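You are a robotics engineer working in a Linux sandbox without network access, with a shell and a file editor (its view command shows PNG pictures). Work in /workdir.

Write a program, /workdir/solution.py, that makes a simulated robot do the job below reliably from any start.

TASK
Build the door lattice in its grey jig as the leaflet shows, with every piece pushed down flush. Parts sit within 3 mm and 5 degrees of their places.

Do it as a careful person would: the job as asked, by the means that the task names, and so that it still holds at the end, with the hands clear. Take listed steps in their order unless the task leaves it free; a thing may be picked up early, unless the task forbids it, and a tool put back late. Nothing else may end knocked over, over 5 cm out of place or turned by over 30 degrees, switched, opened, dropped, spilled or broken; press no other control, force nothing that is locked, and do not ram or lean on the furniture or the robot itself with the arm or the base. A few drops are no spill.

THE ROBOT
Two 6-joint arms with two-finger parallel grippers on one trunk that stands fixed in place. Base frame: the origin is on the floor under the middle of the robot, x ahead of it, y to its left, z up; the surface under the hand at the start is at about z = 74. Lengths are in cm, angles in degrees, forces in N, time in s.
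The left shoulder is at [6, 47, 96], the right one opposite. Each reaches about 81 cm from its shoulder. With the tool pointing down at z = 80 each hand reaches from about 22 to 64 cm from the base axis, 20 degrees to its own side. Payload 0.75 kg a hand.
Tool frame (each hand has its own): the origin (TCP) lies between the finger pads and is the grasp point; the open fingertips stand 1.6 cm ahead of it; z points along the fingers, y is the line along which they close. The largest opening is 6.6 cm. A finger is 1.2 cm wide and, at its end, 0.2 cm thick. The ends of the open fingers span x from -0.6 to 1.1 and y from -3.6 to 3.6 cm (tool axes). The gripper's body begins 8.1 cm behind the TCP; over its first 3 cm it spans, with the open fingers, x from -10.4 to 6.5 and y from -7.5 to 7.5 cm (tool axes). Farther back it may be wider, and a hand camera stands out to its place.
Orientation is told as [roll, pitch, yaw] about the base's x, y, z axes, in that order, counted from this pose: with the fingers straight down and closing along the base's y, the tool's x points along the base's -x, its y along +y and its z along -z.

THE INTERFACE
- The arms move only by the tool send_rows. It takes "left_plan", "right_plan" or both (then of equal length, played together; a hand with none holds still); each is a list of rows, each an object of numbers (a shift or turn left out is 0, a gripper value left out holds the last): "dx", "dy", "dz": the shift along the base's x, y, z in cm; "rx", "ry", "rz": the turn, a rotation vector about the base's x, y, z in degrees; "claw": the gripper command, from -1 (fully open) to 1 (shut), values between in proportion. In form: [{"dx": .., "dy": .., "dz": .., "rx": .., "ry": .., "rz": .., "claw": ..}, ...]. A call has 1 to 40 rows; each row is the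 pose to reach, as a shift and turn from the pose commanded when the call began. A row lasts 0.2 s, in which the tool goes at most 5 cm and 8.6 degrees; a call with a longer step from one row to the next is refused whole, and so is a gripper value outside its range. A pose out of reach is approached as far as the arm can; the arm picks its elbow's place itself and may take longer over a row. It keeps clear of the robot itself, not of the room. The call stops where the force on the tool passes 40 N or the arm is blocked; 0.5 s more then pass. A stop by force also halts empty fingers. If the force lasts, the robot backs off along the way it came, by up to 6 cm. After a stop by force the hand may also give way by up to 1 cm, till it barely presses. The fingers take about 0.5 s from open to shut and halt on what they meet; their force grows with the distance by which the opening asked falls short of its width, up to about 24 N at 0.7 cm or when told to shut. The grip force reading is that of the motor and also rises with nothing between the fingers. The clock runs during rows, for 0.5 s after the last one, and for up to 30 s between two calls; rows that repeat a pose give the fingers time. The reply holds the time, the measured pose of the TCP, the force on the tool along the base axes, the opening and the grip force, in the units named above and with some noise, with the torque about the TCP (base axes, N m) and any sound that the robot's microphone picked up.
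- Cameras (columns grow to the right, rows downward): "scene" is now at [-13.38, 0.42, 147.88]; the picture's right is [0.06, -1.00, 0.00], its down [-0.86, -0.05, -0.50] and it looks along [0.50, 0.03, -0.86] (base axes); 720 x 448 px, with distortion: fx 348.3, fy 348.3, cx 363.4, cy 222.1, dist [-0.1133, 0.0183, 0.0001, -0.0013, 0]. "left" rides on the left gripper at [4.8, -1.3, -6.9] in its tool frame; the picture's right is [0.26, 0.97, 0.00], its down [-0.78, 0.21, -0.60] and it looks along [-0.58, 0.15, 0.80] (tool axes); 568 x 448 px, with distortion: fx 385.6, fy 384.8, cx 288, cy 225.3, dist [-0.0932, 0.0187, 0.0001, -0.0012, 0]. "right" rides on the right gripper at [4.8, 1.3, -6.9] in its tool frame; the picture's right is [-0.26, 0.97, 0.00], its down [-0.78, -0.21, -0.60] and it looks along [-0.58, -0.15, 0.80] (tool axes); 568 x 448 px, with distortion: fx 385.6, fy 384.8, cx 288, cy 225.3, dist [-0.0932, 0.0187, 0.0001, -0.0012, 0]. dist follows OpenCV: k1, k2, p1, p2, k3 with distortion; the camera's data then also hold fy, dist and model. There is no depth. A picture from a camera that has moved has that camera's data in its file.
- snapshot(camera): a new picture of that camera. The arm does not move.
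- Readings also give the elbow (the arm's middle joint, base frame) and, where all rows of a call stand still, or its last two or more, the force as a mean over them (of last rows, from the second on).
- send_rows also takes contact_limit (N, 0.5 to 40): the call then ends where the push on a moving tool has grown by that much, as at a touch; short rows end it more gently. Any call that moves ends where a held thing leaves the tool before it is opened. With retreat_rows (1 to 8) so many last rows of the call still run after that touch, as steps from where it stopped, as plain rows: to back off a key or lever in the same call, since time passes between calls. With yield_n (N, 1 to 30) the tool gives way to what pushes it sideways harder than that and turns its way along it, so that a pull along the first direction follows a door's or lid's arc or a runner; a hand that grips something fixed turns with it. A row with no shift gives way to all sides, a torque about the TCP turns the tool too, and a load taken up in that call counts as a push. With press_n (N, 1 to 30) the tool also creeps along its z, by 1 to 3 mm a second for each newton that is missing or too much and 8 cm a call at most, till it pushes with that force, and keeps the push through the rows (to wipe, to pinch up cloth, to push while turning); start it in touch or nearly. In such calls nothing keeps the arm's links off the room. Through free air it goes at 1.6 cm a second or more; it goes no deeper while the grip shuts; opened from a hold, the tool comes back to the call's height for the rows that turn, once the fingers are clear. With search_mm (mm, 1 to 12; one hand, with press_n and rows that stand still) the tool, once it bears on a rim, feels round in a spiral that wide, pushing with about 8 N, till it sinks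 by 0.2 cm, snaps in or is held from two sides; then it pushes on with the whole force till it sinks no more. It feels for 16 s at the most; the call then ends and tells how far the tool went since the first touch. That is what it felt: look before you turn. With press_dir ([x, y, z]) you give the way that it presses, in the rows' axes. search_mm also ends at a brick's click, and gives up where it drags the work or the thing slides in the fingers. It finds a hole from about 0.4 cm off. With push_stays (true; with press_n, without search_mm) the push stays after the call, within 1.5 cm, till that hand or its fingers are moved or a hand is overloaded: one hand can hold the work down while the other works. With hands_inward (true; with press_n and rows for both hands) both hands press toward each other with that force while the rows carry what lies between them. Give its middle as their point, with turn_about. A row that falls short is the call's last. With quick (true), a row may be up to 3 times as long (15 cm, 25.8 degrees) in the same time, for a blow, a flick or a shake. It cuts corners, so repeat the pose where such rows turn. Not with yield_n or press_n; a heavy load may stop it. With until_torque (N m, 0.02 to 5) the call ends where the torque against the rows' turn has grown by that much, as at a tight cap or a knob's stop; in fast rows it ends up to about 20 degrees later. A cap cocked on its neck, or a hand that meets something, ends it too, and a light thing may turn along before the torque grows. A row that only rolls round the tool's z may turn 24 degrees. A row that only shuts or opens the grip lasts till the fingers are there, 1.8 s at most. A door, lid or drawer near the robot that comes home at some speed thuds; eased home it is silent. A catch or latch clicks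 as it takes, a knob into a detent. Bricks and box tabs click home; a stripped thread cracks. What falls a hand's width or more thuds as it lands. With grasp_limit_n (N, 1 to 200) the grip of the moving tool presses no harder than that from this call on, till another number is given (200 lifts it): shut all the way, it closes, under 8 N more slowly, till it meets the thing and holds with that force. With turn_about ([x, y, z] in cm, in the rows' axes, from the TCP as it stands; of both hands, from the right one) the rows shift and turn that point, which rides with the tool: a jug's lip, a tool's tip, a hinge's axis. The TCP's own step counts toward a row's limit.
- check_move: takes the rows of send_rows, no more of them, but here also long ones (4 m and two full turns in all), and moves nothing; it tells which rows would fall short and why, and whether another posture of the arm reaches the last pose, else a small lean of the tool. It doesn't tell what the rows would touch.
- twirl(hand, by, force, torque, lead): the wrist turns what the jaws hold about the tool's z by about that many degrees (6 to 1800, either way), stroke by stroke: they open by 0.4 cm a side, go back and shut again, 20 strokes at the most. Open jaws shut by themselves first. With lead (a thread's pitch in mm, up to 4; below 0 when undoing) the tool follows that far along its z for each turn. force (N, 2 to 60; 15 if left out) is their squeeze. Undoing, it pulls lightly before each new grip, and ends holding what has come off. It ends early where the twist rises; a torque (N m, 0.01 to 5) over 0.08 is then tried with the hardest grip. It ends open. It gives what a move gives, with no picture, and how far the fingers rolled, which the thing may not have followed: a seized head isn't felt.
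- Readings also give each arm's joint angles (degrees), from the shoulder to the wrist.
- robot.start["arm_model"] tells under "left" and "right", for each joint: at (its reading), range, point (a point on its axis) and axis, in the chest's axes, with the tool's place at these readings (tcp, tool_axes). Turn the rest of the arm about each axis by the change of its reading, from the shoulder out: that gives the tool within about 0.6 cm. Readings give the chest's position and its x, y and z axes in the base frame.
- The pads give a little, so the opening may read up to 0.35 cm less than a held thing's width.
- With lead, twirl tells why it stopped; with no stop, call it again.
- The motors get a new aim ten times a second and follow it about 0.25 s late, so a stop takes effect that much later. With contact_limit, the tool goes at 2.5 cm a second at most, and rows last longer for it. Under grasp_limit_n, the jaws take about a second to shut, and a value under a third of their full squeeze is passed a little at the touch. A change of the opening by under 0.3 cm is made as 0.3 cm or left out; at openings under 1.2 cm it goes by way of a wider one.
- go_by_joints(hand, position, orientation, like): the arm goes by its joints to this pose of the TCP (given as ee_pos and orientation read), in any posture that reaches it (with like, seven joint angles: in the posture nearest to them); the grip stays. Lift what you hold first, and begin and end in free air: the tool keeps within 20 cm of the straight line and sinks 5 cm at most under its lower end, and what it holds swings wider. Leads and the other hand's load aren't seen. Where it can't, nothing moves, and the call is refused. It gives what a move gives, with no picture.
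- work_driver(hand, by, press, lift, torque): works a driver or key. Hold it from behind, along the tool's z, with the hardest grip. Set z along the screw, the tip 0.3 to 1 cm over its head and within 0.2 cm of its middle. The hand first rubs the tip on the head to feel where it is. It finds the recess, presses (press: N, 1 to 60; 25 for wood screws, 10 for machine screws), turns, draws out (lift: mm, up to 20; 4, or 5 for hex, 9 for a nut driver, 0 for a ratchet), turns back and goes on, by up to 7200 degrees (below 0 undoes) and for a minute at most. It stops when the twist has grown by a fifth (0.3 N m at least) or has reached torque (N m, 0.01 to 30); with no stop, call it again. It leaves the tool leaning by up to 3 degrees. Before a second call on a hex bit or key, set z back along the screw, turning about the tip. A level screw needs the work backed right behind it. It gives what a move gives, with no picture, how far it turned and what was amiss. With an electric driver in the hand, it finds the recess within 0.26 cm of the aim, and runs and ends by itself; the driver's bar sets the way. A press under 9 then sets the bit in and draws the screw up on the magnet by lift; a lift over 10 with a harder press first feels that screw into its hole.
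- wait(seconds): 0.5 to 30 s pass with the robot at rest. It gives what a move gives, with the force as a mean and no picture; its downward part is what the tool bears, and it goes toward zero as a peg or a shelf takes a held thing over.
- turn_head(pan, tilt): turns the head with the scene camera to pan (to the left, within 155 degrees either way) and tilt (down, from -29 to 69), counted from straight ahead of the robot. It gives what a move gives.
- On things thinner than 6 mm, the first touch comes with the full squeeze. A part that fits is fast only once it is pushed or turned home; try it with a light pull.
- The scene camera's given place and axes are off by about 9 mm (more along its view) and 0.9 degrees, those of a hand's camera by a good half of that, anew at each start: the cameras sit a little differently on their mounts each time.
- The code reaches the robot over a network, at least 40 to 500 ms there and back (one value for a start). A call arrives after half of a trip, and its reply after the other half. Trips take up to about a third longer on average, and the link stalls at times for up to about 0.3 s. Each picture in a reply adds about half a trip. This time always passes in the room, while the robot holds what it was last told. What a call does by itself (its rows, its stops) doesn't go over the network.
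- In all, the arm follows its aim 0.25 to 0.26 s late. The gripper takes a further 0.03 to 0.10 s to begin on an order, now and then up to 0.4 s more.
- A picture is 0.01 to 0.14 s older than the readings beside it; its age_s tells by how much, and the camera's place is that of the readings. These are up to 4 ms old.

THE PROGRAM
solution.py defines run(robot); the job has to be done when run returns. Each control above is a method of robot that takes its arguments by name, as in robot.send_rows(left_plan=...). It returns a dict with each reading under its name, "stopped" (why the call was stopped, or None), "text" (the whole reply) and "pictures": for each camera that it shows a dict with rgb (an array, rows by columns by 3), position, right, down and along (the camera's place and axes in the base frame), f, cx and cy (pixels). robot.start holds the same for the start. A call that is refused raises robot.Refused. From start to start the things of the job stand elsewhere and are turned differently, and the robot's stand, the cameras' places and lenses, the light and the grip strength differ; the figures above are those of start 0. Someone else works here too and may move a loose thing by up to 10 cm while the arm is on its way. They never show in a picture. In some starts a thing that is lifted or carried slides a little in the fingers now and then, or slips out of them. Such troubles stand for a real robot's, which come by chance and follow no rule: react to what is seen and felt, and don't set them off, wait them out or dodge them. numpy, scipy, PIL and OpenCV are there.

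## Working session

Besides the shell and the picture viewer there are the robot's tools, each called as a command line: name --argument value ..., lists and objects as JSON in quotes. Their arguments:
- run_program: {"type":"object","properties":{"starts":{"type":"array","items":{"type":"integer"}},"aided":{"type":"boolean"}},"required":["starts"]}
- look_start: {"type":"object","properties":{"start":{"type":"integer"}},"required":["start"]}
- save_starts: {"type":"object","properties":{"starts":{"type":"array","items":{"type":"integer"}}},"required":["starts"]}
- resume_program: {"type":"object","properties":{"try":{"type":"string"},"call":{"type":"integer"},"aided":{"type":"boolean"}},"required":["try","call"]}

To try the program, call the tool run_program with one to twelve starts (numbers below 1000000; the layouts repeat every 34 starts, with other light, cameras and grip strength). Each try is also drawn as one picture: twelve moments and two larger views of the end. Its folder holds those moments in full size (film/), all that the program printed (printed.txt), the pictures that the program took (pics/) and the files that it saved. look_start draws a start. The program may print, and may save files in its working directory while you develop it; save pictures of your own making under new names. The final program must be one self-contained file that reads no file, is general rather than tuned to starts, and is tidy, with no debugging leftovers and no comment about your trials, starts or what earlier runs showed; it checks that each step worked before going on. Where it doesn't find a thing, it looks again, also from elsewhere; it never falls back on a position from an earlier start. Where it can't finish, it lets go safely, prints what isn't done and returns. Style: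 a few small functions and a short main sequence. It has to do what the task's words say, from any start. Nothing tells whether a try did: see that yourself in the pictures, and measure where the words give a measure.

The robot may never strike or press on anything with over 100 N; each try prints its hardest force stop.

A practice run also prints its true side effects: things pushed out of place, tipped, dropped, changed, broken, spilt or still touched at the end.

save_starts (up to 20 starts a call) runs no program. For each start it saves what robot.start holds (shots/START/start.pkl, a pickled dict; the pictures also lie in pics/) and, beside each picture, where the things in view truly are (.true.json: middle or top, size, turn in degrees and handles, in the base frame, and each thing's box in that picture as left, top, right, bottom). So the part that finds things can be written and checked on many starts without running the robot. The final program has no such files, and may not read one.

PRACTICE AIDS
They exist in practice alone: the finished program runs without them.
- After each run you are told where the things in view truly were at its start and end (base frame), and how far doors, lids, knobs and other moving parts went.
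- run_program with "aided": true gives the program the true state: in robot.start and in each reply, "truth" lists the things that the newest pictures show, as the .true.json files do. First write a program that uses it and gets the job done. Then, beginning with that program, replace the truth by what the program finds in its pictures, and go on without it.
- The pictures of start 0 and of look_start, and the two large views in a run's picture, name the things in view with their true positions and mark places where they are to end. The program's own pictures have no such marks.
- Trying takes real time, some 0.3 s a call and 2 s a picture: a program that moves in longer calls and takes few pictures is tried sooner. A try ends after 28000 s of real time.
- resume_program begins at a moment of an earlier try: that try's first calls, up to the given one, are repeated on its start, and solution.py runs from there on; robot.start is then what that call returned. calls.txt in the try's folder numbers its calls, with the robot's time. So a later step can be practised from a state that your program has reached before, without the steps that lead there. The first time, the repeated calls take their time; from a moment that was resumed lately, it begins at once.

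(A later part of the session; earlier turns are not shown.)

```bash
cd /workdir && cat src/30_arm.py src/40_survey.py
```

```text
# ------------------------------------------------------------------------------------ the arms

DOWN = np.diag([-1.0, 1.0, -1.0, 1.0])
UPPER_ARM, FOREARM, HAND = (5.955, 0, 30), 30.0, 19.98
FULL_OPENING = 6.6
ROW_KEYS = ('dx', 'dy', 'dz', 'rx', 'ry', 'rz')
MODEL_SPREAD = np.r_[[2.5] * 6, 0.03, 0.15, [0.5] * 2, [2.0] * 3, 0.15, 0.15, [0.08] * 3, [0.4] * 3]
SOFTNESS = np.array([0.18, 0.18, 0.18, 0.87, 0.57, 2.0])
LOWEST_AIM, HIGHEST_AIM = [-174, -100, 13, -174, 4, -174], [174, 69.9, 176, 174, 125, 174]


def hand_pose(tip, yaw=0.0, lean=0.0, cross=0.0):
    """The tool with its fingertips at tip, turned by yaw, leaning ahead by lean and to its left by cross."""
    return pose(*tip, rz=yaw) @ pose(rx=cross) @ pose(ry=-lean) @ DOWN @ pose(*-TIP)


def links(q):
    """Elbow, wrist and tool, seen from the shoulder, for the six joint angles."""
    elbow = pose(rz=q[0]) @ pose(ry=q[1]) @ pose(*UPPER_ARM, ry=q[2])
    wrist = elbow @ pose(z=FOREARM, rz=q[3])
    return elbow, wrist, wrist @ pose(ry=q[4]) @ pose(z=HAND, rz=q[5])


def joint_angles(tool):
    """The joint angles for a tool pose seen from the shoulder; the arm is stretched if it is too far."""
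    wrist = tool[:3, 3] - HAND * tool[:3, 2]
    upper, crank = norm(UPPER_ARM), np.arctan2(UPPER_ARM[0], UPPER_ARM[2])
    bend = np.arccos(np.clip((wrist @ wrist - upper ** 2 - FOREARM ** 2) / (2 * upper * FOREARM), -1, 1))
    tilt = np.arctan2(norm(wrist[:2]), wrist[2]) - np.arctan2(FOREARM * np.sin(bend), upper + FOREARM * np.cos(bend))
    waist, shoulder, elbow = heading(wrist), np.degrees(tilt - crank), np.degrees(bend + crank)
    M = inv(pose(rz=waist) @ pose(ry=shoulder + elbow)) @ tool
    return np.array([waist, shoulder, elbow, heading(M[:2, 2]), np.degrees(np.arccos(np.clip(M[2, 2], -1, 1))),
                     heading((-M[2, 0], M[2, 1]))])


def sag(q, softness):
    """How far shoulder, elbow and wrist give under the arm's own weight."""
    elbow, wrist, tool = links(q)
    hand = tool[:3, 3] - 9 * tool[:3, 2]
    out = pose(rz=q[0])[:3, 0]
    weight = np.cross(hand - wrist[:3, 3], (0, 0, -0.07))
    loads = (0.14 * wrist[:3, 3] @ out - 8, 0.11 * (wrist - elbow)[:3, 3] @ out - 3.3,
             weight @ wrist[:3, 2], weight @ wrist[:3, 1])
    return np.r_[0, softness * loads, 0]


def droop_and_friction(q):
    """How far each joint hangs from its aim, and how much farther friction holds it back."""
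    load = sag(q, np.ones(4))
    return ([0, 1.467, 0.615, 0.03, -0.05, -0.05] + load * [0, 0.166, 0.132, 0.87, 0.565, 0],
            [0.28, 0.83, 0.37, 0.12, 0.06, 0.23] + load * [0, 0.052, 0, 0, 0.2, 0])


def fingers(tool, opening, finger=FINGER_SHADE):
    return [(finger, tool @ pose(y=opening / 2)), (finger, tool @ pose(y=-opening / 2) @ np.diag([1, -1, 1, 1]))]


class Arm:
    """One arm. Its joint readings are off, so it learns from its camera where its hand truly is."""

    def __init__(self, robot, side):
        self.robot, self.side, self.sign = robot, side, 1 if side == 'left' else -1
        start = robot.start
        self.shoulder = np.add(start['chest position'], start['arm_model'][side]['point'][1]).round()
        self.note(start)
        self.aim, self.strain, self.stopped = self.q.copy(), np.zeros(6), False
        self.highest = np.array(HIGHEST_AIM)
        self.given_camera = inv(self.read_tool(self.q)) @ View(start['pictures'][side]).read
        self.camera = self.given_camera
        self.jig, self.model, self.sightings = np.eye(4), np.zeros(len(MODEL_SPREAD)), []

    def note(self, reply):
        axes = Rotation.from_euler('xyz', reply[f'{self.side}_orientation'], degrees=True).as_matrix()
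        self.q = joint_angles(frame(axes, reply[f'{self.side}_ee_pos'] - self.shoulder) @ DOWN)
        self.opening, self.posture = reply[f'{self.side}_grip_width'], list(reply[f'{self.side}_joint angles'])

    def read_tool(self, q):
        return pose(*self.shoulder) @ links(q)[2]

    def mount(self, model):
        """The shoulder in the jig's frame."""
        return inv(self.jig) @ pose(*self.shoulder + model[10:13], *model[13:15])

    def tool(self, q=None, model=None):
        """Where the tool truly is, now or at other joint readings."""
        q, model = self.q if q is None else q, self.model if model is None else model
        return self.mount(model) @ links(q + model[:6] + sag(q, model[6:10]))[2] @ pose(*model[15:])

    def joints(self, tool):
        """The joint readings at which the tool truly has this pose."""
        q = joint_angles(inv(self.mount(self.model)) @ tool @ inv(pose(*self.model[15:]))) - self.model[:6]
        return q - sag(q, self.model[6:10])

    def tip(self):
        return carry(self.tool(), TIP)

    def learn(self, view):
        """Fits the arm's errors to all that its camera has seen, this view included."""
        def residuals(model):
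            return np.concatenate([change(self.tool(q, model), tool) / ([0.03] * 3 + [0.08] * 3)
                                   for q, tool in self.sightings] + [model / MODEL_SPREAD])

        self.sightings.append((self.q, view.at @ inv(self.camera)))
        fit = least_squares(residuals, self.model, loss='soft_l1', f_scale=2, x_scale=MODEL_SPREAD, max_nfev=12)
        self.model = fit.x

    def snapshot(self):
        """A new picture of the hand's camera, placed where the arm believes it is."""
        view = View(self.robot.snapshot(camera=self.side)['pictures'][self.side])
        view.at = self.tool() @ self.camera
        view.shades = fingers(self.tool(), self.opening)
        return view

    def order(self, control, **arguments):
        try:
            reply = getattr(self.robot, control)(**arguments)
        except self.robot.Refused as refusal:
            raise Trouble(f'the {self.side} arm refused: {refusal}')
        self.note(reply)
        return reply

    def send(self, aims, opening=None, **options):
        """Plays rows of joint aims and notes where the arm got to."""
        rows = [self.aim]
        for aim in np.clip(aims, LOWEST_AIM, self.highest):
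            step = change(self.read_tool(rows[-1]), self.read_tool(aim))
            rows += list(np.linspace(rows[-1], aim, int(max(norm(step[:3]) / 4, norm(step[3:]) / 7.5)) + 2)[1:])
        for first in range(1, len(rows), 40):
            start, batch = self.read_tool(self.aim), rows[first:first + 40]
            plan = [dict(zip(ROW_KEYS, change(start, self.read_tool(q)).tolist())) for q in batch]
            if opening is not None:
                plan[0]['claw'] = float(np.clip(1 - 2 * opening / FULL_OPENING, -1, 1))
            reply = self.order('send_rows', **{f'{self.side}_plan': plan}, **options)
            self.aim = batch[-1]
            if reply['stopped'] or 'out of reach' in reply['text']:
                self.aim, self.strain, self.stopped = self.q, np.zeros(6), True
                raise Trouble(f'the {self.side} arm was stopped')

    def jump(self, tool):
        """Goes by the joints through free air; after it the aim is known exactly."""
        q = self.joints(tool)
        goal = self.read_tool(q)
        angles = Rotation.from_matrix((goal @ DOWN)[:3, :3]).as_euler('xyz', degrees=True)
        self.order('go_by_joints', hand=self.side, position=goal[:3, 3].tolist(), orientation=angles.tolist(),
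                   like=self.posture)
        self.aim, self.strain, self.stopped = q, np.zeros(6), False

    def recover(self):
        """After a stop, lifts the hand and makes sure of its aim again."""
        if self.stopped:
            self.move(self.above(7), pace=1)
            self.jump(self.tool())

    def inward(self, tool):
        return unit((self.mount(self.model) - tool)[:3, 3] * [1, 1, 0])

    def slack(self, q):
        """How many degrees the arm stays inside the range in which it moves well."""
        return min(self.highest[1] + 0.1 - q[1], (q[2] - 18) / 2, 165 - q[2], 120 - abs(q[3]),
                   (q[4] - 12) / 2, 120 - q[4], 168 - abs(q[5]))

    def in_reach(self, tool):
        """The pose, drawn toward the shoulder as far as it must be."""
        inward = self.inward(tool)
        for _ in range(80):
            q = self.joints(tool)
            if q[1] < self.highest[1] + 0.3 and q[2] > 16:
                break
            tool = pose(*0.2 * inward) @ tool
        return tool

    def path(self, start, goal, pace, rows=1):
        """Joint readings along a straight way of the fingertips, at about pace cm a row; the wrist rolls as it can."""
        first, last = self.joints(start)[5], self.joints(goal)[5]
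        start, goal = start @ pose(*TIP, rz=-first), goal @ pose(*TIP, rz=-last)
        step = change(start, goal)
        turn = norm(step[3:] + (last - first) * start[:3, 2])
        count = int(np.ceil(max(norm(step[:3]) / pace, turn / min(6, 4 * pace), rows)))
        return [self.joints(self.in_reach(changed(start, step * k) @ pose(rz=first + (last - first) * k) @ pose(*-TIP)))
                for k in np.arange(1, count + 1) / count]

    def led(self, way, forces=(0, 0, 0)):
        """Aims that run ahead of the joint readings in a way by as much as friction holds each joint back.

        With forces (N), they run farther ahead, so that the fingertips come to push like that."""
        droop, friction = droop_and_friction(self.q)
        aims, last = [], self.q
        lead = np.clip((self.aim - self.strain + droop - last) / friction, -1, 1)
        for q, self.strain in zip(way, np.broadcast_to(forces, (len(way), 3)) @ self.levers(way[-1]).T * SOFTNESS):
            droop, friction = droop_and_friction(q)
            lead, last = np.clip(lead + (q - last) / 0.04, -1, 1), q
            aims.append(q + lead * friction - droop + self.strain)
        return aims

    def levers(self, q):
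        """The torque on each joint for a force of 1 N at the fingertips, along each axis."""
        tips = [carry(self.tool(q + step), TIP) for step in np.r_[np.zeros((1, 6)), np.eye(6)] * np.degrees(0.001)]
        return 10 * (tips[1:] - tips[0])

    def move(self, *tools, pace=2.0, opening=None):
        """Moves through these poses, to within some millimetres."""
        way, start = [], self.tool()
        for tool in tools:
            way += self.path(start, tool, pace)
            start = tool
        self.send(self.led(way), opening)

    def above(self, level):
        """The tool straight above where it is, with its fingertips at least at a level."""
        return raised(self.tool(), max(level - self.tip()[2], 0))

    def grip(self, opening, rows=3, **options):
        self.send([self.aim] * rows, opening, **options)

    def settle(self, tool, within, tries=4):
        """Comes down on a pose in free air, and sets the fingertips right to within so much along the tool's axes.

        Gives the shift by which the arm has to aim off for that."""
        shift = np.zeros(3)
        for _ in range(tries):
            self.move(pose(*shift) @ raised(tool, 0.3), pose(*shift) @ tool, pace=0.15)
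            miss = self.tip() - carry(tool, TIP)
            print('      settle', miss)  # DEBUG
            if norm(miss @ tool[:3, :3] / within * [1, 1, 0.7]) < 1:
                break
            shift -= 0.5 * miss
        return shift

    def rest(self):
        """Takes the strain off the joints, so that they do not creep."""
        self.send([self.aim] * 2)

    def body(self):
        """The hand, as it hides things from the other cameras."""
        return fingers(self.tool(), self.opening) + [(PALM, self.tool())]


# ------------------------------------------------------------------------------------ finding the bench

def find_jig(view, things):
    """The jig's pose in the base frame, from a picture of the scene camera; None if it does not show."""
    grid, table = 0.25, 74.0
    xs, ys = np.arange(15, 105, grid), np.arange(-70, 75, grid)
    top = view.from_above(xs, ys, table + 1.5)
    brightness = top.sum(2) + 1
    wood = np.clip(12 * (top[..., 0] - top[..., 2]) / brightness, -1, 1) * (brightness > 150)
    offsets = np.stack(np.meshgrid(np.arange(-24, 24, grid), np.arange(-36, 50, grid), [0], indexing='ij'), -1)[:, :, 0]
    best = []
    for yaw in np.arange(-15, 15.1, 1.5):
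        x, y, _ = np.moveaxis(carry(pose(rz=-yaw), offsets), -1, 0)
        pattern = sum(weight * ((x > x0 - m) & (x < x1 + m) & (y > y0 - m) & (y < y1 + m))
                      for x0, x1, y0, y1 in TRAYS for weight, m in ((2, 0), (-1, 2.5)))
        _, score, _, (column, row) = cv2.minMaxLoc(cv2.matchTemplate(wood, pattern.astype(np.float32), cv2.TM_CCORR))
        best.append((score, xs[row] + 24, ys[column] + 36, yaw))
    _, x, y, yaw = max(best)
    view.at = inv(pose(x, y, table - TABLE, rz=yaw)) @ view.read
    search_camera(view, things, [1, 1, 1.5, 0.3, 0.3, 1], blur=3)
    if fit_camera(view, things, (2,) * 6, (3, 2, 2)) < 0.5:
        return None
    jig, view.at = six(view.read @ inv(view.at)), view.read
    return view.slid(pose(*jig[:3], rz=jig[5]), table - TABLE)


def find_fingers(arm):
    """Finds where the hand's camera sits, from the fingertips in its picture."""
    backdrop = (Shape('jig', [box(-200, 200, -200, 200, 20, 21)]), np.eye(4))
    for opening in (FULL_OPENING, 5.5, 4.5, 6.0):
        arm.grip(opening)
        view = arm.snapshot()
        view.at, view.shades = arm.given_camera, fingers(np.eye(4), arm.opening, FINGER_ROOT)
        things = fingers(np.eye(4), arm.opening, FINGER_POINT) + [backdrop]
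        for spread, blur in ((0.7, 25), (0.25, 6)):
            search_camera(view, things, [spread] * 3 + [0.01] * 3, blur)
        if fit_camera(view, things, [0.5] * 3 + [0.15] * 3, (16, 10, 6, 3, 2, 2)) > 0.74:
            arm.camera = view.at
            return arm.grip(FULL_OPENING)
    raise Trouble(f'the {arm.side} camera does not show its fingers')


SURVEY = [((-8, 8, 14), -35, 10, 0), ((-8, 4, 9), -10, 15, -10), ((2, 6, 7), -40, 38, 0), ((-2, 10, 7), -90, 25, 15),
          ((-6, 2, 6), 0, 35, 0), ((-9, 8, 6), -70, 0, 0), ((-14, 14, 8), -20, 0, 0), ((-12, 24, 9), -50, 15, 0)]


def calibrate(arm, things):
    """Looks at the jig from a round of poses, and learns from that where the hand truly is."""
    for (x, y, z), yaw, lean, cross in SURVEY:
        arm.move(hand_pose((x, y * arm.sign, z), yaw * arm.sign, lean, cross * arm.sign))
        if arm.camera is arm.given_camera:
            find_fingers(arm)
        view = arm.snapshot()
        doubt = 0.5 ** len(arm.sightings)
        if doubt > 0.1:
            search_camera(view, things, np.array([1.6] * 3 + [3.0] * 3) * doubt, max(12 * doubt, 4))
        share = fit_camera(view, things, (1,) * 3 + (2,) * 3, (5, 3, 2))
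        print('  cal', arm.side, round(share, 2))  # DEBUG
        if share > 0.55:
            arm.learn(view)
    if len(arm.sightings) < 5:
        raise Trouble(f'the {arm.side} camera does not show the jig')


def find_end_stop(arm):
    """Finds, in free air over the jig, how far the shoulder goes down; its end stop is not quite where it reads."""
    q = np.array([-45 * arm.sign, 65, 24, 0, 32, 0], float)
    arm.move(arm.tool(q))
    for q[1] in np.linspace(65.7, arm.highest[1], 8):
        arm.send([q])
        if arm.q[1] < q[1] - 0.3:
            break
    print('  end stop', arm.side, q[1], arm.q[1], arm.tip())  # DEBUG
    arm.highest[1] = min(arm.q[1] - 0.3, arm.highest[1])
```

```bash
cd /workdir && cat src/50_holds.py src/60_bench.py
```

```text
# ------------------------------------------------------------------------------------ ways to hold

CARRY_LEVEL, DECK_EDGE = 3.0, 22.8
HAND_CORNERS = [(6.5, 0, -5.7), (0, 7.7, -8), (0, -7.7, -8), (-10.4, 0, -10.3)]
FINGER_RIMS = [np.r_[ring, (ring[::2] + ring[1::2]) / 2] for ring in finger_blocks()[0]]
FINGER_POINTS = np.linspace(*FINGER_RIMS, 6).reshape(-1, 3)


class Hold:
    """A way to hold a piece: the tool's pose in the piece's frame, and the width between the pads."""

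    def __init__(self, roll, tip, yaw, lean, span, gap, cost):
        self.roll, self.side = roll, pose(rx=roll)
        self.tool = self.side @ raised(hand_pose(tip, yaw, lean), 0.48 * np.sin(np.radians(lean)))
        self.span, self.gap, self.is_tight, self.cost = span, gap, gap < 0.6, cost + (lean / 25) ** 2
        self.in_lap, self.key = yaw % 180 == 90 and tip[0] > 0, (roll, *np.round(tip[:2], 1).tolist(), yaw, lean)


def holds(piece, roll):
    """Holds from the side that the roll turns up; those from the top lie on the piece's +x half.

    They go across the piece; or, with a finger in an upturned lap, along it, so that the hand may lean across."""
    strip, (width, height) = piece.kind == 'strip', piece.section(roll)
    level = max(height / 2 - 1.05, 0.05 - height / 2)
    spots = [1.0 * piece.laps_up, 1.4, 2.0, 2.7] if strip else [0, 1.5, 5.2, 6.7, 8.0]
    for lean in (0, 10, 20, 25, 30, 34, 38, 41, 44, 47, 50):
        ahead = 0.45 * np.cos(np.radians(lean)) * min(lean / 20, 1)
        for way in (1, -1):
            if piece.is_ring:
                for back in (0, 0.7, 1.3):
                    yield Hold(roll, (0, -way * back, level), 90 * way, lean, width, 1.4, back)
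                yield Hold(roll, (0, 0, level), 45 * way, lean, RING_FLATS, 0.68, 8)
                continue
            for x in [sign * x for x in spots[1:] for sign in (1, -1)] if roll else spots:
                yield Hold(roll, (x, 0, level), 90 - 90 * way, lean, width, 1.2, abs(x) / (3 if strip else 6))
            if piece.laps_up and not roll:
                start, end = (width / 2 + PLAY if strip else lap_cuts()[-1]), piece.length / 2
                tip = (start + end) / 2, way * ahead, 0.1
                yield Hold(0, tip, 90 * way, lean, end - start, 0.5 if strip else 0.7, 10)


def askew(piece, along=0.0, aside=0.0, up=0.0, swing=0.0, tilt=0.0):
    """A pose close to a place. Its far end may swing aside and tilt up by some more cm."""
    end = pose(piece.length / 2)
    pitch, yaw = np.degrees([tilt / piece.length, -swing / piece.length])
    return pose(along, aside, up) @ end @ pose(ry=pitch, rz=yaw) @ inv(end)


def room(arm, tool):
    """How far inside its range the arm is at a pose; below zero if its hand is too near the bench or the robot."""
    corners = carry(tool, HAND_CORNERS)
    for (x, y, z), (ahead, _, _) in zip(corners, carry(arm.jig, corners)):
        ground = 0.7 if max(abs(x), abs(y)) < 15.5 else -0.2 if abs(x + 1) < 14.5 and y > -32 else TABLE + 0.5
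        if z < ground + 0.25 or z < 8 and ahead < DECK_EDGE - 0.6 * max(z, 0):
            return -1
    return arm.slack(arm.joints(tool))


def effort(arm, tool):
    """How awkward a pose is for an arm."""
    least = room(arm, tool)
    if least <= 0:
        return np.inf
    stretched = least < 6 and room(arm, pose(*-0.5 * arm.inward(tool)) @ tool) < 0
    return 4 / (least + 1) + 2 * stretched + abs(arm.joints(tool)[5]) / 150


def inside(things, points, margin=0.0):
    """Which of the points lie in any of the things."""
    found = np.zeros(len(points), bool)
    for shape, at in things:
        local = carry(inv(at), points)
        for normals, offsets in shape.planes:
            found |= (local @ normals.T < offsets + margin).all(1)
    return found


def clashes(things, tool, opening, margin=0.0):
    """Whether the fingers would be in something."""
    points = np.concatenate([carry(at, FINGER_POINTS - (0, 0, 0.15)) for _, at in fingers(tool, opening)])
    return inside(things, points, margin).any()


class Leg:
    """One trip of a piece in one hand; turn tells which of its like ends or sides is held."""

    def __init__(self, cost=np.inf, arm=None, hold=None, turn=None, goal=None):
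        self.cost, self.arm, self.hold, self.turn, self.goal = cost, arm, hold, turn, goal


def best_leg(arms, piece, roll, source, goals, things=()):
    """The cheapest arm and hold that reach a piece both at the source and at one of the goals."""
    best = Leg()
    for hold in sorted(holds(piece, roll), key=lambda hold: hold.cost):
        for arm in arms if hold.cost < best.cost else ():
            last, k = min((effort(arm, raised(goal, 0.8) @ hold.tool), k) for k, goal in enumerate(goals))
            for turn in piece.turns[:1 if roll else None] if hold.cost + last < best.cost else ():
                grasp = source @ turn @ hold.tool
                cost = hold.cost + last + effort(arm, grasp) + 0.3 * piece.tried.count((arm.side, hold.key))
                if cost < best.cost and not clashes(things, grasp, hold.span + hold.gap):
                    best = Leg(cost, arm, hold, turn, goals[k])
    return best


def stopovers(piece, roll, yaws):
    """Poses on the free mat in front of the jig, which both arms reach."""
    return [pose(-20 + piece.is_bar, 0, TABLE + piece.section(roll)[1] / 2, rz=yaw) @ pose(rx=-roll)
            for yaw in yaws if yaw % 180 == 90 or not piece.is_bar]


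def onward_legs(bench, arms, piece, roll, source, things):
    """The best trip of a piece straight to its place, and those by way of the mat."""
    if roll:
        return [best_leg(arms, piece, roll, source, stopovers(piece, roll, (0, 90, 180, 270)), things)]
    legs = [best_leg(arms, piece, 0, source, piece.alike(piece.place), things)]
    for stop in stopovers(piece, 0, (90, 0, 45, 135)) if legs[0].cost > 7 else ():
        legs.append(best_leg(arms, piece, 0, source, piece.alike(stop), things))
        legs[-1].cost += 3 + best_leg(bench.arms, piece, 0, stop, piece.alike(piece.place)).cost
    return legs


def next_roll(roll):
    return 0 if roll % 180 else 90


def meeting_legs(bench, piece, roll):
    """For each arm, the best trip that shows the other hand the next side of a fallen piece."""
    legs = []
    for arm in bench.arms:
        yaw = 0 if (roll - next_roll(roll)) * arm.sign < 0 else 180
        meeting = pose(-19, 0, CARRY_LEVEL, rx=45 * arm.sign) @ pose(rz=yaw) @ pose(rx=-next_roll(roll))
        legs.append(best_leg([arm], piece, roll, piece.untwisted(), [meeting], bench.things(piece)))
    return legs


def cheapest(piece, legs):
    """The best of some legs, or None if none of them will do."""
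    leg = min(legs, key=lambda leg: leg.cost)
    if leg.cost == np.inf:
        return None
    piece.tried.append((leg.arm.side, leg.hold.key))
    print(piece.name, leg.arm.side, leg.hold.key, leg.goal[:3, 3], round(leg.cost, 1))  # DEBUG
    return leg


# ------------------------------------------------------------------------------------ the bench

SURE = 0.77
LOOKOUTS = [(14, -33), (-18, -28), (0, -35), (0, 0), (-20, 0), (0, -18), (0, 26), (-20, 24), (-5, -48)]


class Bench:
    """The two arms and what they know of the pieces."""

    def __init__(self, robot):
        self.robot, self.pieces = robot, kit()
        self.arms = [Arm(robot, 'left'), Arm(robot, 'right')]

    def things(self, but=None):
        return BENCH + [(piece.shape, piece.at) for piece in self.pieces if piece is not but and not piece.lost]

    def other(self, arm):
        return self.arms[arm is self.arms[0]]

    def park(self, arm):
        """Takes a hand out of the way."""
        rest = hand_pose((-20, 36 * arm.sign, 18), -20 * arm.sign)
        arm.recover()
        if norm(change(arm.tool(), rest)[:3]) > 3:
            arm.move(arm.above(8), rest, pace=3)

    def clear(self):
        """Lets go of whatever the hands may hold, and takes them away."""
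        for arm in sorted(self.arms, key=lambda arm: arm.tip()[2]):
            for _ in range(3):
                with suppress(Trouble):
                    arm.grip(min(arm.opening + 0.6, FULL_OPENING))
                    self.park(arm)
                    break

    def survey(self):
        """Finds the jig, and lets each arm learn its way about it."""
        for arm in self.arms:
            arm.jump(hand_pose((36, 38 * arm.sign, 96), -20 * arm.sign))
        for pan, tilt in ((0, 48), (-6, 42), (6, 54), (0, 36)):
            self.robot.turn_head(pan=pan, tilt=tilt)
            jig = find_jig(View(self.robot.snapshot(camera='scene')['pictures']['scene']), self.things())
            if jig is not None:
                break
        else:
            raise Trouble('the jig does not show')
        for arm in self.arms:
            arm.jig = jig
        for arm in self.arms:
            calibrate(arm, self.things())
            find_end_stop(arm)
            self.park(arm)

    def watch(self, arm, point, distance=30, across=None):
        """Turns a free hand's camera on a point; if a direction is given, so that it does not look along it."""
        arm.recover()
        way = (point - arm.mount(arm.model)[:3, 3]) * [1, 1, 0]
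        if across is not None:
            angle = (heading(way) - heading(across) + 90) % 180 - 90
            way = carry(pose(rz=np.copysign(max(35 - abs(angle), 0), angle)), way)
        back, height = norm(way) - np.clip(norm(way) - 0.83 * distance, 24, 56), 8 + 0.28 * distance
        tool = hand_pose((0, 0, 0), 0, np.clip(heading((height, back)) - 36, -20, 30))
        tool = pose(rz=heading(way) - heading((tool @ arm.camera)[:3, 2])) @ tool
        tool = pose(*point - back * unit(way) + (0, 0, height) - (tool @ arm.camera)[:3, 3]) @ tool
        if norm(change(arm.tool(), tool)[:3]) > 1.5 or arm.opening < 6:
            if arm.tip()[2] < 3:
                arm.move(arm.above(4), pace=1)
            arm.move(arm.above(5), tool, pace=3, opening=FULL_OPENING)

    def look(self, arm, piece):
        """A picture from a hand, with its camera placed by the other things that are known."""
        arm.rest()
        view = arm.snapshot()
        shades = view.shades + self.other(arm).body()
        view.shades = shades + [(piece.shape, piece.at)]
        first = view.at  # DEBUG
        fit_camera(view, self.things(piece), (0.04,) * 3 + (0.1,) * 3, (3, 2))
        print('    look', arm.side, six(inv(first) @ view.at))  # DEBUG
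        view.shades = shades
        return view

    def views(self, piece, point, distance=30):
        """Pictures of a point from both hands."""
        for arm in sorted(self.arms, key=lambda arm: norm(arm.tip() - point)):
            self.watch(arm, point, distance)
        return [self.look(arm, piece) for arm in self.arms]

    def could_lie(self, piece, at):
        """Whether the piece, in this pose, would rest on something and not be buried in the jig or another piece."""
        things, core = self.things(piece), carry(at, piece.core)
        buried = (inside(things[:1], core - (0, 0, piece.thickness(at) / 2 - 0.3), -0.1).any() or
                  inside(things[len(BENCH):], core, 0.1).mean() > 0.5)
        return inside(things, core - (0, 0, 0.4), 0.75).any() and not buried

    def measure(self, piece, views, guesses, spread, least=SURE):
        """Looks for the piece near some guessed poses; gives the share of its edges that show, or 0 if too few do."""
        at, share = locate(views, self.things(piece), piece.shape, guesses, spread, partial(self.could_lie, piece))
        print('    measure', piece.name, round(share, 2), six(inv(guesses[0]) @ at), six(at))  # DEBUG
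        keep(piece.name, views, self.things(piece) + [(piece.shape, at)])  # DEBUG
        if share <= least:
            return 0
        piece.at = at
        return share

    def confirm(self, piece, arm):
        """Makes sure, from close by, that the piece still lies where it did."""
        self.park(self.other(arm))
        self.watch(arm, piece.at[:3, 3], 24 if piece.is_bar else 18)
        guesses = [piece.at @ pose(rx=roll) for roll in ((0, 180) if piece.strayed and not piece.is_ring else (0,))]
        least = 0.45 if piece.strayed else 0.7
        piece.lost = not self.measure(piece, [self.look(arm, piece)], guesses, piece.spread(0.3, 0.2, 0.02), least)
        piece.strayed = False
        return not piece.lost

    def inspect(self, piece):
        """Sees how the piece sits in its place."""
        views = self.views(piece, piece.place[:3, 3])
        guesses = [raised(piece.place, height) for height in (0, 0.45, 0.9, 1.35)] + [piece.at]
        piece.lost = not (self.measure(piece, views, guesses, piece.spread(0.2, 0.1, 0.35)) or
                          self.measure(piece, views, guesses, piece.spread(0.6, 0.5, 0.5)))
        if not piece.lost and piece.is_flush():
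            piece.at = raised(piece.place, max(piece.misfit()[1].mean(), 0))

    def seek(self, piece, x, y):
        """Seeks the piece's colour around a point; gives the views, and the poses in which it may lie there."""
        for _ in range(2):
            views = self.views(piece, np.array([x, y, -0.5]))
            maps = [evidence(view, self.things(piece), piece.kind) for view in views]
            at, score = search_colour(views, maps, piece.core, pose(x, y, -0.5), np.array([8, 8, 1, 3, 4, 60]))
            print('    seek', piece.name, round(x, 1), round(y, 1), round(score, 2), six(at))  # DEBUG
            if score < 0.4:
                return views, []
            if norm(at[:2, 3] - (x, y)) < 5:
                break
            x, y = at[:2, 3]
        spots = [at] if self.could_lie(piece, at) else [at] + [view.slid(at, TABLE + 0.4) for view in views]
        rolls = (0,) if piece.is_ring else range(0, 360, 90 if piece.is_bar else 45)
        return views, [spot @ pose(along, rx=roll)
                       for spot, roll, along in product(spots, rolls, (-1.5, 0, 1.5) if piece.is_bar else (0,))]

    def find(self, piece):
        """Looks for a piece where it was last known to be, then around there, then all over the mat."""
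        last, spread = piece.at[:2, 3], piece.spread(0.6, 0.5, 0.5)
        below = pose(*last, -0.9, rz=heading(piece.at[:2, 0]))
        best = self.measure(piece, self.views(piece, below[:3, 3]), [below, piece.at], spread, 0.65)
        for x, y in [last, *LOOKOUTS] if best < SURE else ():
            views, guesses = self.seek(piece, x, y)
            if guesses:
                best = self.measure(piece, views, guesses, spread + (0, 0, 0, 6, 0, 0), best or 0.55) or best
            if best:
                break
        piece.lost, piece.strayed = not best, True
        if piece.lost:
            raise Trouble(f'{piece.name} is nowhere to be seen')
```

```bash
cd /workdir && cat src/70_moves.py
```

```text
# ------------------------------------------------------------------------------------ handling a piece

PADS = pose(*TIP - (0, 0, 0.5))
SLIDE = np.array([0.3, 0.05, 0.3, 0.2, 3, 0.2])
KEEP_OFF = Shape('robot', [box(-2.3, 2.3, -3, 3, -3, 3)])


class Grip:
    """A piece in a hand, on its way to the goal of a leg."""

    def __init__(self, bench, piece, leg):
        self.bench, self.piece, self.arm, self.hold = bench, piece, leg.arm, leg.hold
        self.turn, self.goal, self.held = leg.turn, leg.goal, inv(leg.hold.tool)
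        self.place, self.push, self.aim_off = {}, dict(ahead=0, left=0, down=0), np.zeros(3)

    def backed(self, tool, by):
        """A pose of the tool, drawn back from the side on which it holds the piece."""
        return pose(*by * (tool @ self.held @ self.hold.side)[:3, 2]) @ tool

    def thread(self, grasp):
        """Leads a finger into the lap, as the hand's camera shows it, on the slant of its back; gives the grasp."""
        arm, piece = self.arm, self.piece
        arm.rest()
        view = arm.snapshot()
        at, share = locate([view], self.bench.things(piece), piece.shape, [piece.at], piece.spread(0.2, 0.12, 0.12))
        print('    thread', piece.name, round(share, 2), six(inv(piece.at) @ at), six(at))  # DEBUG
        keep(piece.name, [view], self.bench.things(piece) + [(piece.shape, at)])  # DEBUG
        outward = (grasp @ self.held)[:3, 0]
        if share > 0.55:
            grasp = pose(*outward * (outward @ (at - piece.at)[:3, 3])) @ grasp
        entry = pose(*0.05 * outward) @ grasp
        arm.settle(self.backed(entry, 1.1), (0.25, 0.08, 0.2), tries=7)
        arm.move(self.backed(entry, 0.45), pose(*0.15 * outward) @ grasp, pace=0.15)
        print('      threaded', six(inv(arm.tool()) @ grasp), arm.opening)  # DEBUG
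        return grasp

    def close(self, source):
        """Closes the fingers on the piece."""
        arm, hold = self.arm, self.hold
        grasp = source @ self.turn @ hold.tool
        arm.move(arm.above(4), self.backed(grasp, max(CARRY_LEVEL + 1 - source[2, 3], 4)), self.backed(grasp, 2),
                 opening=hold.span + hold.gap)
        arm.settle(self.backed(grasp, 1.3), 0.2)
        if hold.is_tight:
            grasp = self.thread(grasp)
        else:
            arm.move(grasp, pace=0.2)
        arm.grip(0, rows=5, grasp_limit_n=200)
        self.held = pose(*six(inv(arm.tool()) @ grasp) * [1, 0, 1, 0, 1, 0]) @ self.held
        print('      gripped', arm.opening, six(inv(arm.tool()) @ grasp))  # DEBUG
        self.check()

    def lift(self):
        """Lifts the piece clear of what it lies on."""
        arm, piece, helper = self.arm, self.piece, self.bench.other(self.arm)
        self.follow()
        if piece.may_bind() and hold_down(helper, arm, piece):
            arm.move(raised(arm.tool(), max(2.2 - piece.at[2, 3], 1)), pace=0.3)
            helper.move(helper.tool() @ pose(z=-6), pace=0.7)
            self.bench.park(helper)
        elif piece.at[2, 3] < CARRY_LEVEL - 1:
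            arm.move(raised(arm.tool(), 1), pace=0.3)
        self.follow()

    def holds_it(self):
        return -0.3 < self.arm.opening - self.hold.span < 0.15

    def check(self):
        if not self.holds_it():
            raise Trouble(f'{self.piece.name} is not in the fingers')

    def bring(self):
        """Carries the piece above its goal; gives whether the hand could set it there as it now holds it."""
        self.lift()
        arm, above = self.arm, raised(self.goal, CARRY_LEVEL - self.goal[2, 3]) @ inv(self.held)
        extra = 0 if norm(change(arm.tool(), above)[:2]) < 1.5 else 3 if self.piece.is_bar else 1
        rise = max(CARRY_LEVEL + extra - (arm.tool() @ self.held)[2, 3], 0)
        arm.move(raised(arm.tool(), rise), raised(above, extra), above)
        if not self.sight() and self.piece.is_bar:
            return False
        tool = raised(self.goal, 0.8) @ inv(self.held)
        return room(arm, pose(*0.25 * arm.inward(tool)) @ tool) > -0.5

    def sight(self):
        """Sees with both cameras how the piece lies in the fingers, between which it may slide and pivot."""
        bench, piece, watcher = self.bench, self.piece, self.bench.other(self.arm)
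        self.check()
        hidden_along = (pose(rz=12 * watcher.sign * self.hold.in_lap) @ self.goal)[:3, 0]
        bench.watch(watcher, self.goal[:3, 3] + (0, 0, 1.5), 33, hidden_along if piece.kind == 'strip' else None)
        self.follow()
        views = [bench.look(arm, piece) for arm in (watcher, self.arm)]
        self.check()
        pads, between = views[1].at @ inv(self.arm.camera) @ PADS, inv(PADS) @ self.held
        at, share = max((locate(views, bench.things(piece), piece.shape.moved(between), [pads], SLIDE * k)
                         for k in (1, 3)), key=lambda fit: fit[1])
        seen = share > (0.52 if piece.is_bar else 0.4)
        print('    sight', piece.name, round(share, 2), six(inv(pads) @ at), six(at @ between))  # DEBUG
        keep(piece.name, views, bench.things(piece) + [(piece.shape, at @ between)])  # DEBUG
        if seen:
            self.held = inv(self.arm.tool()) @ at @ between
            self.follow()
        return seen

    def follow(self):
        self.piece.at = self.arm.tool() @ self.held

    def tool(self):
        side = self.hold.side
        return pose(*self.aim_off) @ self.goal @ side @ askew(self.piece, **self.place) @ inv(self.held @ side)

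    def is_last(self):
        return norm((self.goal - self.piece.place)[:3, 3]) < 0.01

    def miss(self):
        """The pose of the piece, as six numbers, seen from its goal."""
        return six(inv(self.goal) @ self.arm.tool() @ self.held)

    def is_astride(self):
        """Whether it holds the piece on the lattice, so near to its place that it need not be lifted."""
        limits = (0.7, 0.7, 2.2, 20, 10, 3) if self.piece.is_bar else (0.5, 0.5, 2.2, 12, 12, 6)
        return not self.piece.is_lower_bar and self.is_last() and (np.abs(self.miss()) < limits).all()

    def height(self):
        """How far the piece stands above its goal, at the fingers."""
        spot = inv(self.held) @ pose(*TIP)
        return (self.arm.tool() @ self.held @ spot - self.goal @ spot)[2, 3]

    def force(self):
        return self.goal[:3, :3] @ [self.push['ahead'], self.push['left'], -self.push['down']]

    def hover(self, **place):
        self.place, self.push, self.aim_off = place, dict(ahead=0, left=0, down=0), np.zeros(3)
        self.aim_off = self.arm.settle(self.tool(), 0.15) * (1, 1, 0)

    def go(self, pace=0.15, **steps):
        """Steers the piece through places near its goal, and with pushes (N); gives its height."""
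        way, forces = [], []
        for values in np.broadcast(*steps.values(), [0]):
            start, force = self.tool(), self.force()
            for name, value in zip(steps, values):
                (self.push if name in self.push else self.place)[name] = value
            rows = self.arm.path(start, self.tool(), pace, 1 + norm(self.force() - force) / 3)
            way += rows
            forces += list(np.linspace(force, self.force(), len(rows) + 1)[1:])
        self.arm.send(self.arm.led(way, forces))
        print('      go', *[f'{k}={np.array(v).round(2)}' for k, v in steps.items()], '->', six(inv(self.goal) @ self.arm.tool() @ self.held), round(self.height(), 2))  # DEBUG
        return self.height()

    def work_down(self, level, press):
        """Pushes the piece down to a level; where it sticks, it is rubbed to and fro ever harder."""
        size, strokes = 0, np.array([[1, -1, 0, 0, 0], [0, 0, 1, -1, 0]])
        for _ in range(5):
            before = self.height()
            if before < level:
                break
            self.go(up=max(before - 0.15, -0.1), down=press)
            if size:
                rub = min(0.5 * (size + 1), 2.2) * strokes
                self.go(along=0.2 * strokes[0], aside=0.2 * strokes[1], ahead=rub[0], left=rub[1], pace=0.1)
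            size += self.height() > before - 0.1

    def centre(self):
        """Slides a bar sideways, with as much push as it takes, till it stands over the laps below."""
        for _ in range(7):
            if abs(self.miss()[1]) < 0.12:
                break
            self.go(up=self.height() - 0.15, down=3, left=self.push['left'] - 1.3 * np.sign(self.miss()[1]))
        self.ease()

    def push_in(self):
        """Pushes a bar halfway home while the fingers still keep it from rolling."""
        for press in (3, 7, 12, 17, 22):
            if self.go(up=self.height() - 0.2, down=press) < 0.85:
                break
        self.ease()

    def ease(self):
        self.go(up=self.height() - 0.1, ahead=0, left=0, down=0)

    def loosen(self):
        self.arm.grip(self.hold.span + 0.22)

    def shake_down(self):
        """Pushes the loose bar from side to side between the fingers, so that it drops where it fits."""
        self.go(up=0.3 - carry(self.goal @ inv(self.held), TIP)[2] + 0.48 * abs(self.hold.tool[2, 0]),
                aside=[0, 0.4, -0.4, 0.35, -0.35, 0], swing=[0, 0, 0, 0.2, 0.2, 0], pace=0.18)

    def let_go(self):
        self.arm.grip(self.hold.span + (0.2 if self.hold.is_tight else 0.5))
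        self.arm.move(self.backed(self.arm.tool(), 2.5), pace=0.4)


def set_down(grip):
    grip.bring()
    grip.hover(up=0.4)
    grip.go(up=-0.15, pace=0.1)
    grip.piece.at = grip.goal


def seat_lower_bar(grip):
    """The left end drops in first; the bar is pushed home against it, and the other end follows."""
    left = np.sign(grip.goal[1, 0])
    grip.hover(along=-0.25 * left, up=1.2)
    grip.loosen()
    grip.shake_down()
    grip.arm.grip(0, rows=5, grasp_limit_n=5)
    grip.go(along=[0.4 * left, 0.1 * left])
    grip.loosen()
    grip.shake_down()


def seat_far_bar(grip):
    """Held by one end, the bar feels for the far pocket first, then for the near one."""
    grip.hover(along=0.3, up=1.5, tilt=-0.2)
    grip.go(up=1.4, swing=[0, 0.7, -0.7, 0.4, 0], tilt=[-0.9, -1.0, -1.2, -1.4, -1.4], pace=0.05)
    grip.go(along=-0.35, up=1.3, tilt=-1.3)
    for _ in range(4):
        if grip.go(up=0.3, tilt=-0.3, aside=[0, 0.6, -0.6, 0], swing=[0, -0.6, 0.6, 0]) < 0.25:
            break


def seat_upper_bar(grip):
    """The laps feel for those of the lower bars. To try anew the bar is barely lifted, as these may cling to it."""
    grip.hover(up=min(grip.height() + 0.3, 1.9))
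    grip.work_down(1.35, press=3)
    grip.centre()


def seat_in_cell(grip):
    """Lowered level into its cell, the piece is rubbed till it sinks into the mouth of its joints."""
    grip.hover(up=np.clip(grip.height() + 0.6, 1.3, 2.0))
    grip.go(up=1.05, pace=0.1)
    grip.work_down(1.3, press=2)
    grip.ease()


def insert(grip):
    """Brings a piece into its joints; gives whether it may be let go there."""
    piece = grip.piece
    for _ in range(3):
        if not (grip.is_astride() or grip.bring()):
            break
        if piece.is_lower_bar:
            (seat_far_bar if grip.hold.in_lap else seat_lower_bar)(grip)
            piece.at = grip.goal
            return True
        (seat_upper_bar if piece.is_bar else seat_in_cell)(grip)
        grip.sight()
        if piece.has_entered():
            if piece.is_bar:
                grip.push_in()
            return True
    return piece.is_bar and grip.is_astride()


def put_aside(grip):
    """Sets a piece that has shifted in the fingers down on the mat, to be taken anew; level, if the hand can."""
    def awkward(goal):
        return effort(grip.arm, goal @ inv(grip.held))

    grip.arm.recover()
    grip.bench.park(grip.bench.other(grip.arm))
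    goals = stopovers(grip.piece, grip.hold.roll, range(0, 360, 45))
    if min(map(awkward, goals)) == np.inf:
        goals = [goal @ grip.hold.tool @ grip.held for goal in goals]
    grip.goal = min(goals, key=awkward)
    set_down(grip)


def hand_over(giver):
    """The other hand takes a fallen piece from its next side, a quarter turn nearer to upright; gives its grip."""
    bench, piece = giver.bench, giver.piece
    giver.bring()
    busy = piece.at @ pose(carry(inv(giver.held), TIP)[0])
    leg = cheapest(piece, onward_legs(bench, [bench.other(giver.arm)], piece, next_roll(giver.hold.roll), piece.at,
                                      [(KEEP_OFF, busy)]))
    if not leg:
        raise Trouble(f'the other hand does not reach {piece.name}')
    taker = Grip(bench, piece, leg)
    try:
        taker.close(piece.at)
    except Trouble:
        taker.let_go()
        raise
    giver.let_go()
    bench.park(giver.arm)
    return taker


def carry_piece(bench, piece):
    """Takes a piece one leg nearer to its place."""
    roll = piece.roll()
    leg = cheapest(piece, meeting_legs(bench, piece, roll) if roll else
                   onward_legs(bench, bench.arms, piece, 0, piece.untwisted(), bench.things(piece)))
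    if not leg:
        return shove(bench, piece)
    if not bench.confirm(piece, leg.arm) or piece.roll() != roll:
        return
    grip, placed = Grip(bench, piece, leg), False
    try:
        grip.close(piece.untwisted())
        checkpoint(piece.name + ' held', bench, grip)  # DEBUG
        if roll:
            grip = hand_over(grip)
        if not grip.is_last():
            set_down(grip)
        elif insert(grip):
            placed = True
        else:
            put_aside(grip)
    except Trouble:
        grip.follow()
        if not grip.holds_it() or piece.may_bind():
            raise
        put_aside(grip)
    grip.let_go()
    if placed:
        bench.inspect(piece)


# ------------------------------------------------------------------------------------ pushing flush

def pointers(arms, spot, yaws, best_yaw=0):
    """The arms and tool poses that press on a spot with the lowest edge of the fingertips, the most upright first."""
    ways = []
    for arm in arms:
        for lean in (0, 10, 15, 20, 25, 30, 35, 40, 44):
            for yaw in yaws:
                tool = hand_pose(spot, yaw, lean) @ pose(x=-0.48 * (lean > 0))
                least = min(room(arm, tool), room(arm, raised(tool, 2)))
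                if least > 1.5:
                    ways.append((lean / 10 + 8 / least + abs((yaw - best_yaw + 90) % 180 - 90) / 200, arm, tool))
    return [way[1:] for way in sorted(ways, key=lambda way: way[0])]


def shoves(piece):
    """Spots behind the ends of a piece, each with a way along the jig's walls that leads out to the free mat."""
    middle, half = piece.at[:3, 3], piece.thickness() / 2
    for end in sorted(carry(piece.at, piece.ends), key=lambda end: -end[0]):
        back = pose(*end, rz=np.clip(90 * np.round(heading(end - middle) / 90), -90, 90))
        ahead = -back[:3, 0]
        out = 18 - 6 * ahead[0] - (2 * middle - end) @ ahead if np.abs(middle[:2]).max() > 13 else 0
        ups, asides = np.linspace(0.1 - half, half - 0.15, 3), (0, 0.5, -0.5, 0.9, -0.9)
        for length, up, aside in product((max(out, 5), 4), ups, asides):
            yield carry(back, (0.7 + half, aside, up)), length * ahead


def shove_paths(bench, piece):
    """Arms, and ways for their fingertips, that would meet the piece from behind and nothing else."""
    itself, others = [(piece.shape, piece.at)], bench.things(piece)
    for spot, way in shoves(piece):
        for arm, tool in pointers(bench.arms, spot, range(-90, 91, 30), heading(way) + 90)[:50]:
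            steps = [pose(*share * way) @ tool for share in np.linspace(0, 1, int(norm(way)) + 2)]
            if (not clashes(itself, tool, 0) and any(clashes(itself, step, 0, -0.12) for step in steps[1:4]) and
                    all(room(arm, step) > 0 and not clashes(others, step, 0, 0.2) for step in steps)):
                yield arm, tool, way


def shove(bench, piece):
    """Where the fingers cannot get round a piece, their tips shove it to a better spot."""
    arm, tool, way = next(islice(shove_paths(bench, piece), piece.tried.count('shove'), None), (None,) * 3)
    if arm is None:
        raise Trouble(f'no hand reaches {piece.name}')
    piece.tried.append('shove')
    print(piece.name, arm.side, 'drag', carry(tool, TIP), way, six(tool @ DOWN)[3:], 0)  # DEBUG
    bench.park(bench.other(arm))
    arm.move(arm.above(4), raised(tool, 6), raised(tool, 3), opening=0)
    arm.settle(raised(tool, 2.3), 0.12)
    arm.move(raised(tool, 0.9), pace=0.2)
    print('      dragging', change(raised(tool, 0.9), arm.tool()))  # DEBUG
    if change(tool, arm.tool())[2] > 1.3:
        raise Trouble(f'the fingers do not get behind {piece.name}')
    arm.move(tool, pace=0.2)
    arm.send(arm.led(arm.path(tool, pose(*way) @ tool, 0.4)), contact_limit=20)
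    print('      dragged', change(pose(*way) @ tool, arm.tool()))  # DEBUG
    arm.move(pose(*-0.5 * unit(way)) @ raised(arm.tool(), 3), pace=0.5)
    piece.at, piece.lost = pose(*way - unit(way)) @ piece.at, True


def press(arm, tool, opening, height, most):
    """Comes down with the fingertips on a piece of some height, and pushes ever harder toward a pose."""
    arm.move(arm.above(4), raised(tool, 3.3), opening=opening)
    arm.settle(raised(tool, height + 0.5), 0.12)
    for force in (2, 9, 16, most, most):
        way = arm.path(arm.tool(), raised(tool, max(height - 0.2, 0)), 0.15, 4)
        pushed = np.linalg.lstsq(arm.levers(way[-1]), arm.strain / SOFTNESS, rcond=None)[0]
        arm.send(arm.led(way, np.linspace(pushed, (0, 0, -force), len(way))))
        *stray, height = change(tool, arm.tool())[:3]
        print('      press', force, (arm.tool() - tool)[:3, 3])  # DEBUG
        if force > 15 and height < 0.08 or force > 5 and norm(stray) > 0.35:
            break


def hold_down(helper, arm, piece):
    """Bears on a lower bar, as near to the middle as the other hand leaves room; gives whether it does."""
    busy = arm.body() + [(PALM, raised(arm.tool(), 3)), (piece.shape, piece.at)]
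    points = np.linspace(*np.r_[PALM.edges, FINGER_SHADE.edges].transpose(1, 0, 2), 9).reshape(-1, 3)
    for x, y in sorted(product((-INNER, INNER, -OUTER), (1.5, 5, 8)), key=norm):
        for _, tool in pointers([helper], (x, y * helper.sign, FLOOR + HEIGHT), range(-90, 91, 15)):
            if not any(inside(busy, carry(raised(tool, up), points), 1.8).any() for up in (0, 3.3)):
                print('   hold down', helper.side, x, y, six(tool @ DOWN)[3:])  # DEBUG
                press(helper, tool, 0, 0.1, 16)
                return True
    print('   hold down: no room')  # DEBUG
    return False


def line_up(bench):
    """Nudges the lower bars to the left ends of their pockets, so that their laps stand in line."""
    bench.park(bench.arms[0])
    for bar in bench.pieces[:4]:
        for arm, tool in pointers(bench.arms[1:], (bar.place[0, 3], -12.7, 0.3), (0, 15, 30))[:1]:
            if not clashes(bench.things()[len(BENCH):], tool, 0):
                arm.move(arm.above(3), raised(tool, 3), opening=0)
                arm.settle(tool, 0.12)
                arm.move(pose(y=1.1) @ tool, pace=0.15)
                print('   nudged', arm.tip())  # DEBUG
                arm.move(tool, raised(tool, 3), pace=0.3)


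def push(bench, piece, spot, most):
    """One push on a spot of the piece's top, or as near to it as a hand can reach."""
    both_tips = piece.is_ring and not spot.any()
    for share in (1,) if piece.is_ring else (1, 0.92, 0.85, 0.65, 0.45):
        top = share * spot + (0, 0, HEIGHT / 2)
        flush = carry(piece.place, top)
        for arm, tool in pointers(bench.arms, flush, (-45, 45) if both_tips else range(-90, 91, 15)):
            print('   push', piece.name, arm.side, top, six(tool @ DOWN)[3:], most)  # DEBUG
            bench.park(bench.other(arm))
            press(arm, tool, 4.2 * both_tips, max(carry(piece.aligned(), top)[2] - flush[2], 0.1), most)
            return arm.move(raised(tool, 3), pace=0.5)


def push_spots(piece):
    """Where to push next, as the piece then sits: first in the middle, then where it is highest or sticks."""
    def highest(out):
        return out * unit(piece.ends[piece.misfit()[1].argmax()])

    if np.ptp(piece.misfit()[1]) < 0.4:
        yield highest(0.8 if piece.kind == 'strip' and piece.laps_up else 0)
    if piece.is_upper_bar:
        joint = highest(OUTER)
        yield from (joint, -joint, 0 * joint)
    for _ in range(5):
        yield highest(INNER if piece.is_upper_bar else OUTER if piece.is_bar else 2.2)


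def push_home(bench, piece):
    """Pushes, ever harder, and looks in turn; gives False if the piece does not give way."""
    for turn, spot in enumerate(push_spots(piece)):
        push(bench, piece, spot, min(26 + 2 * turn, 32))
        bench.inspect(piece)
        if piece.lost or piece.is_flush() or not piece.has_entered():
            return True
    return False
```

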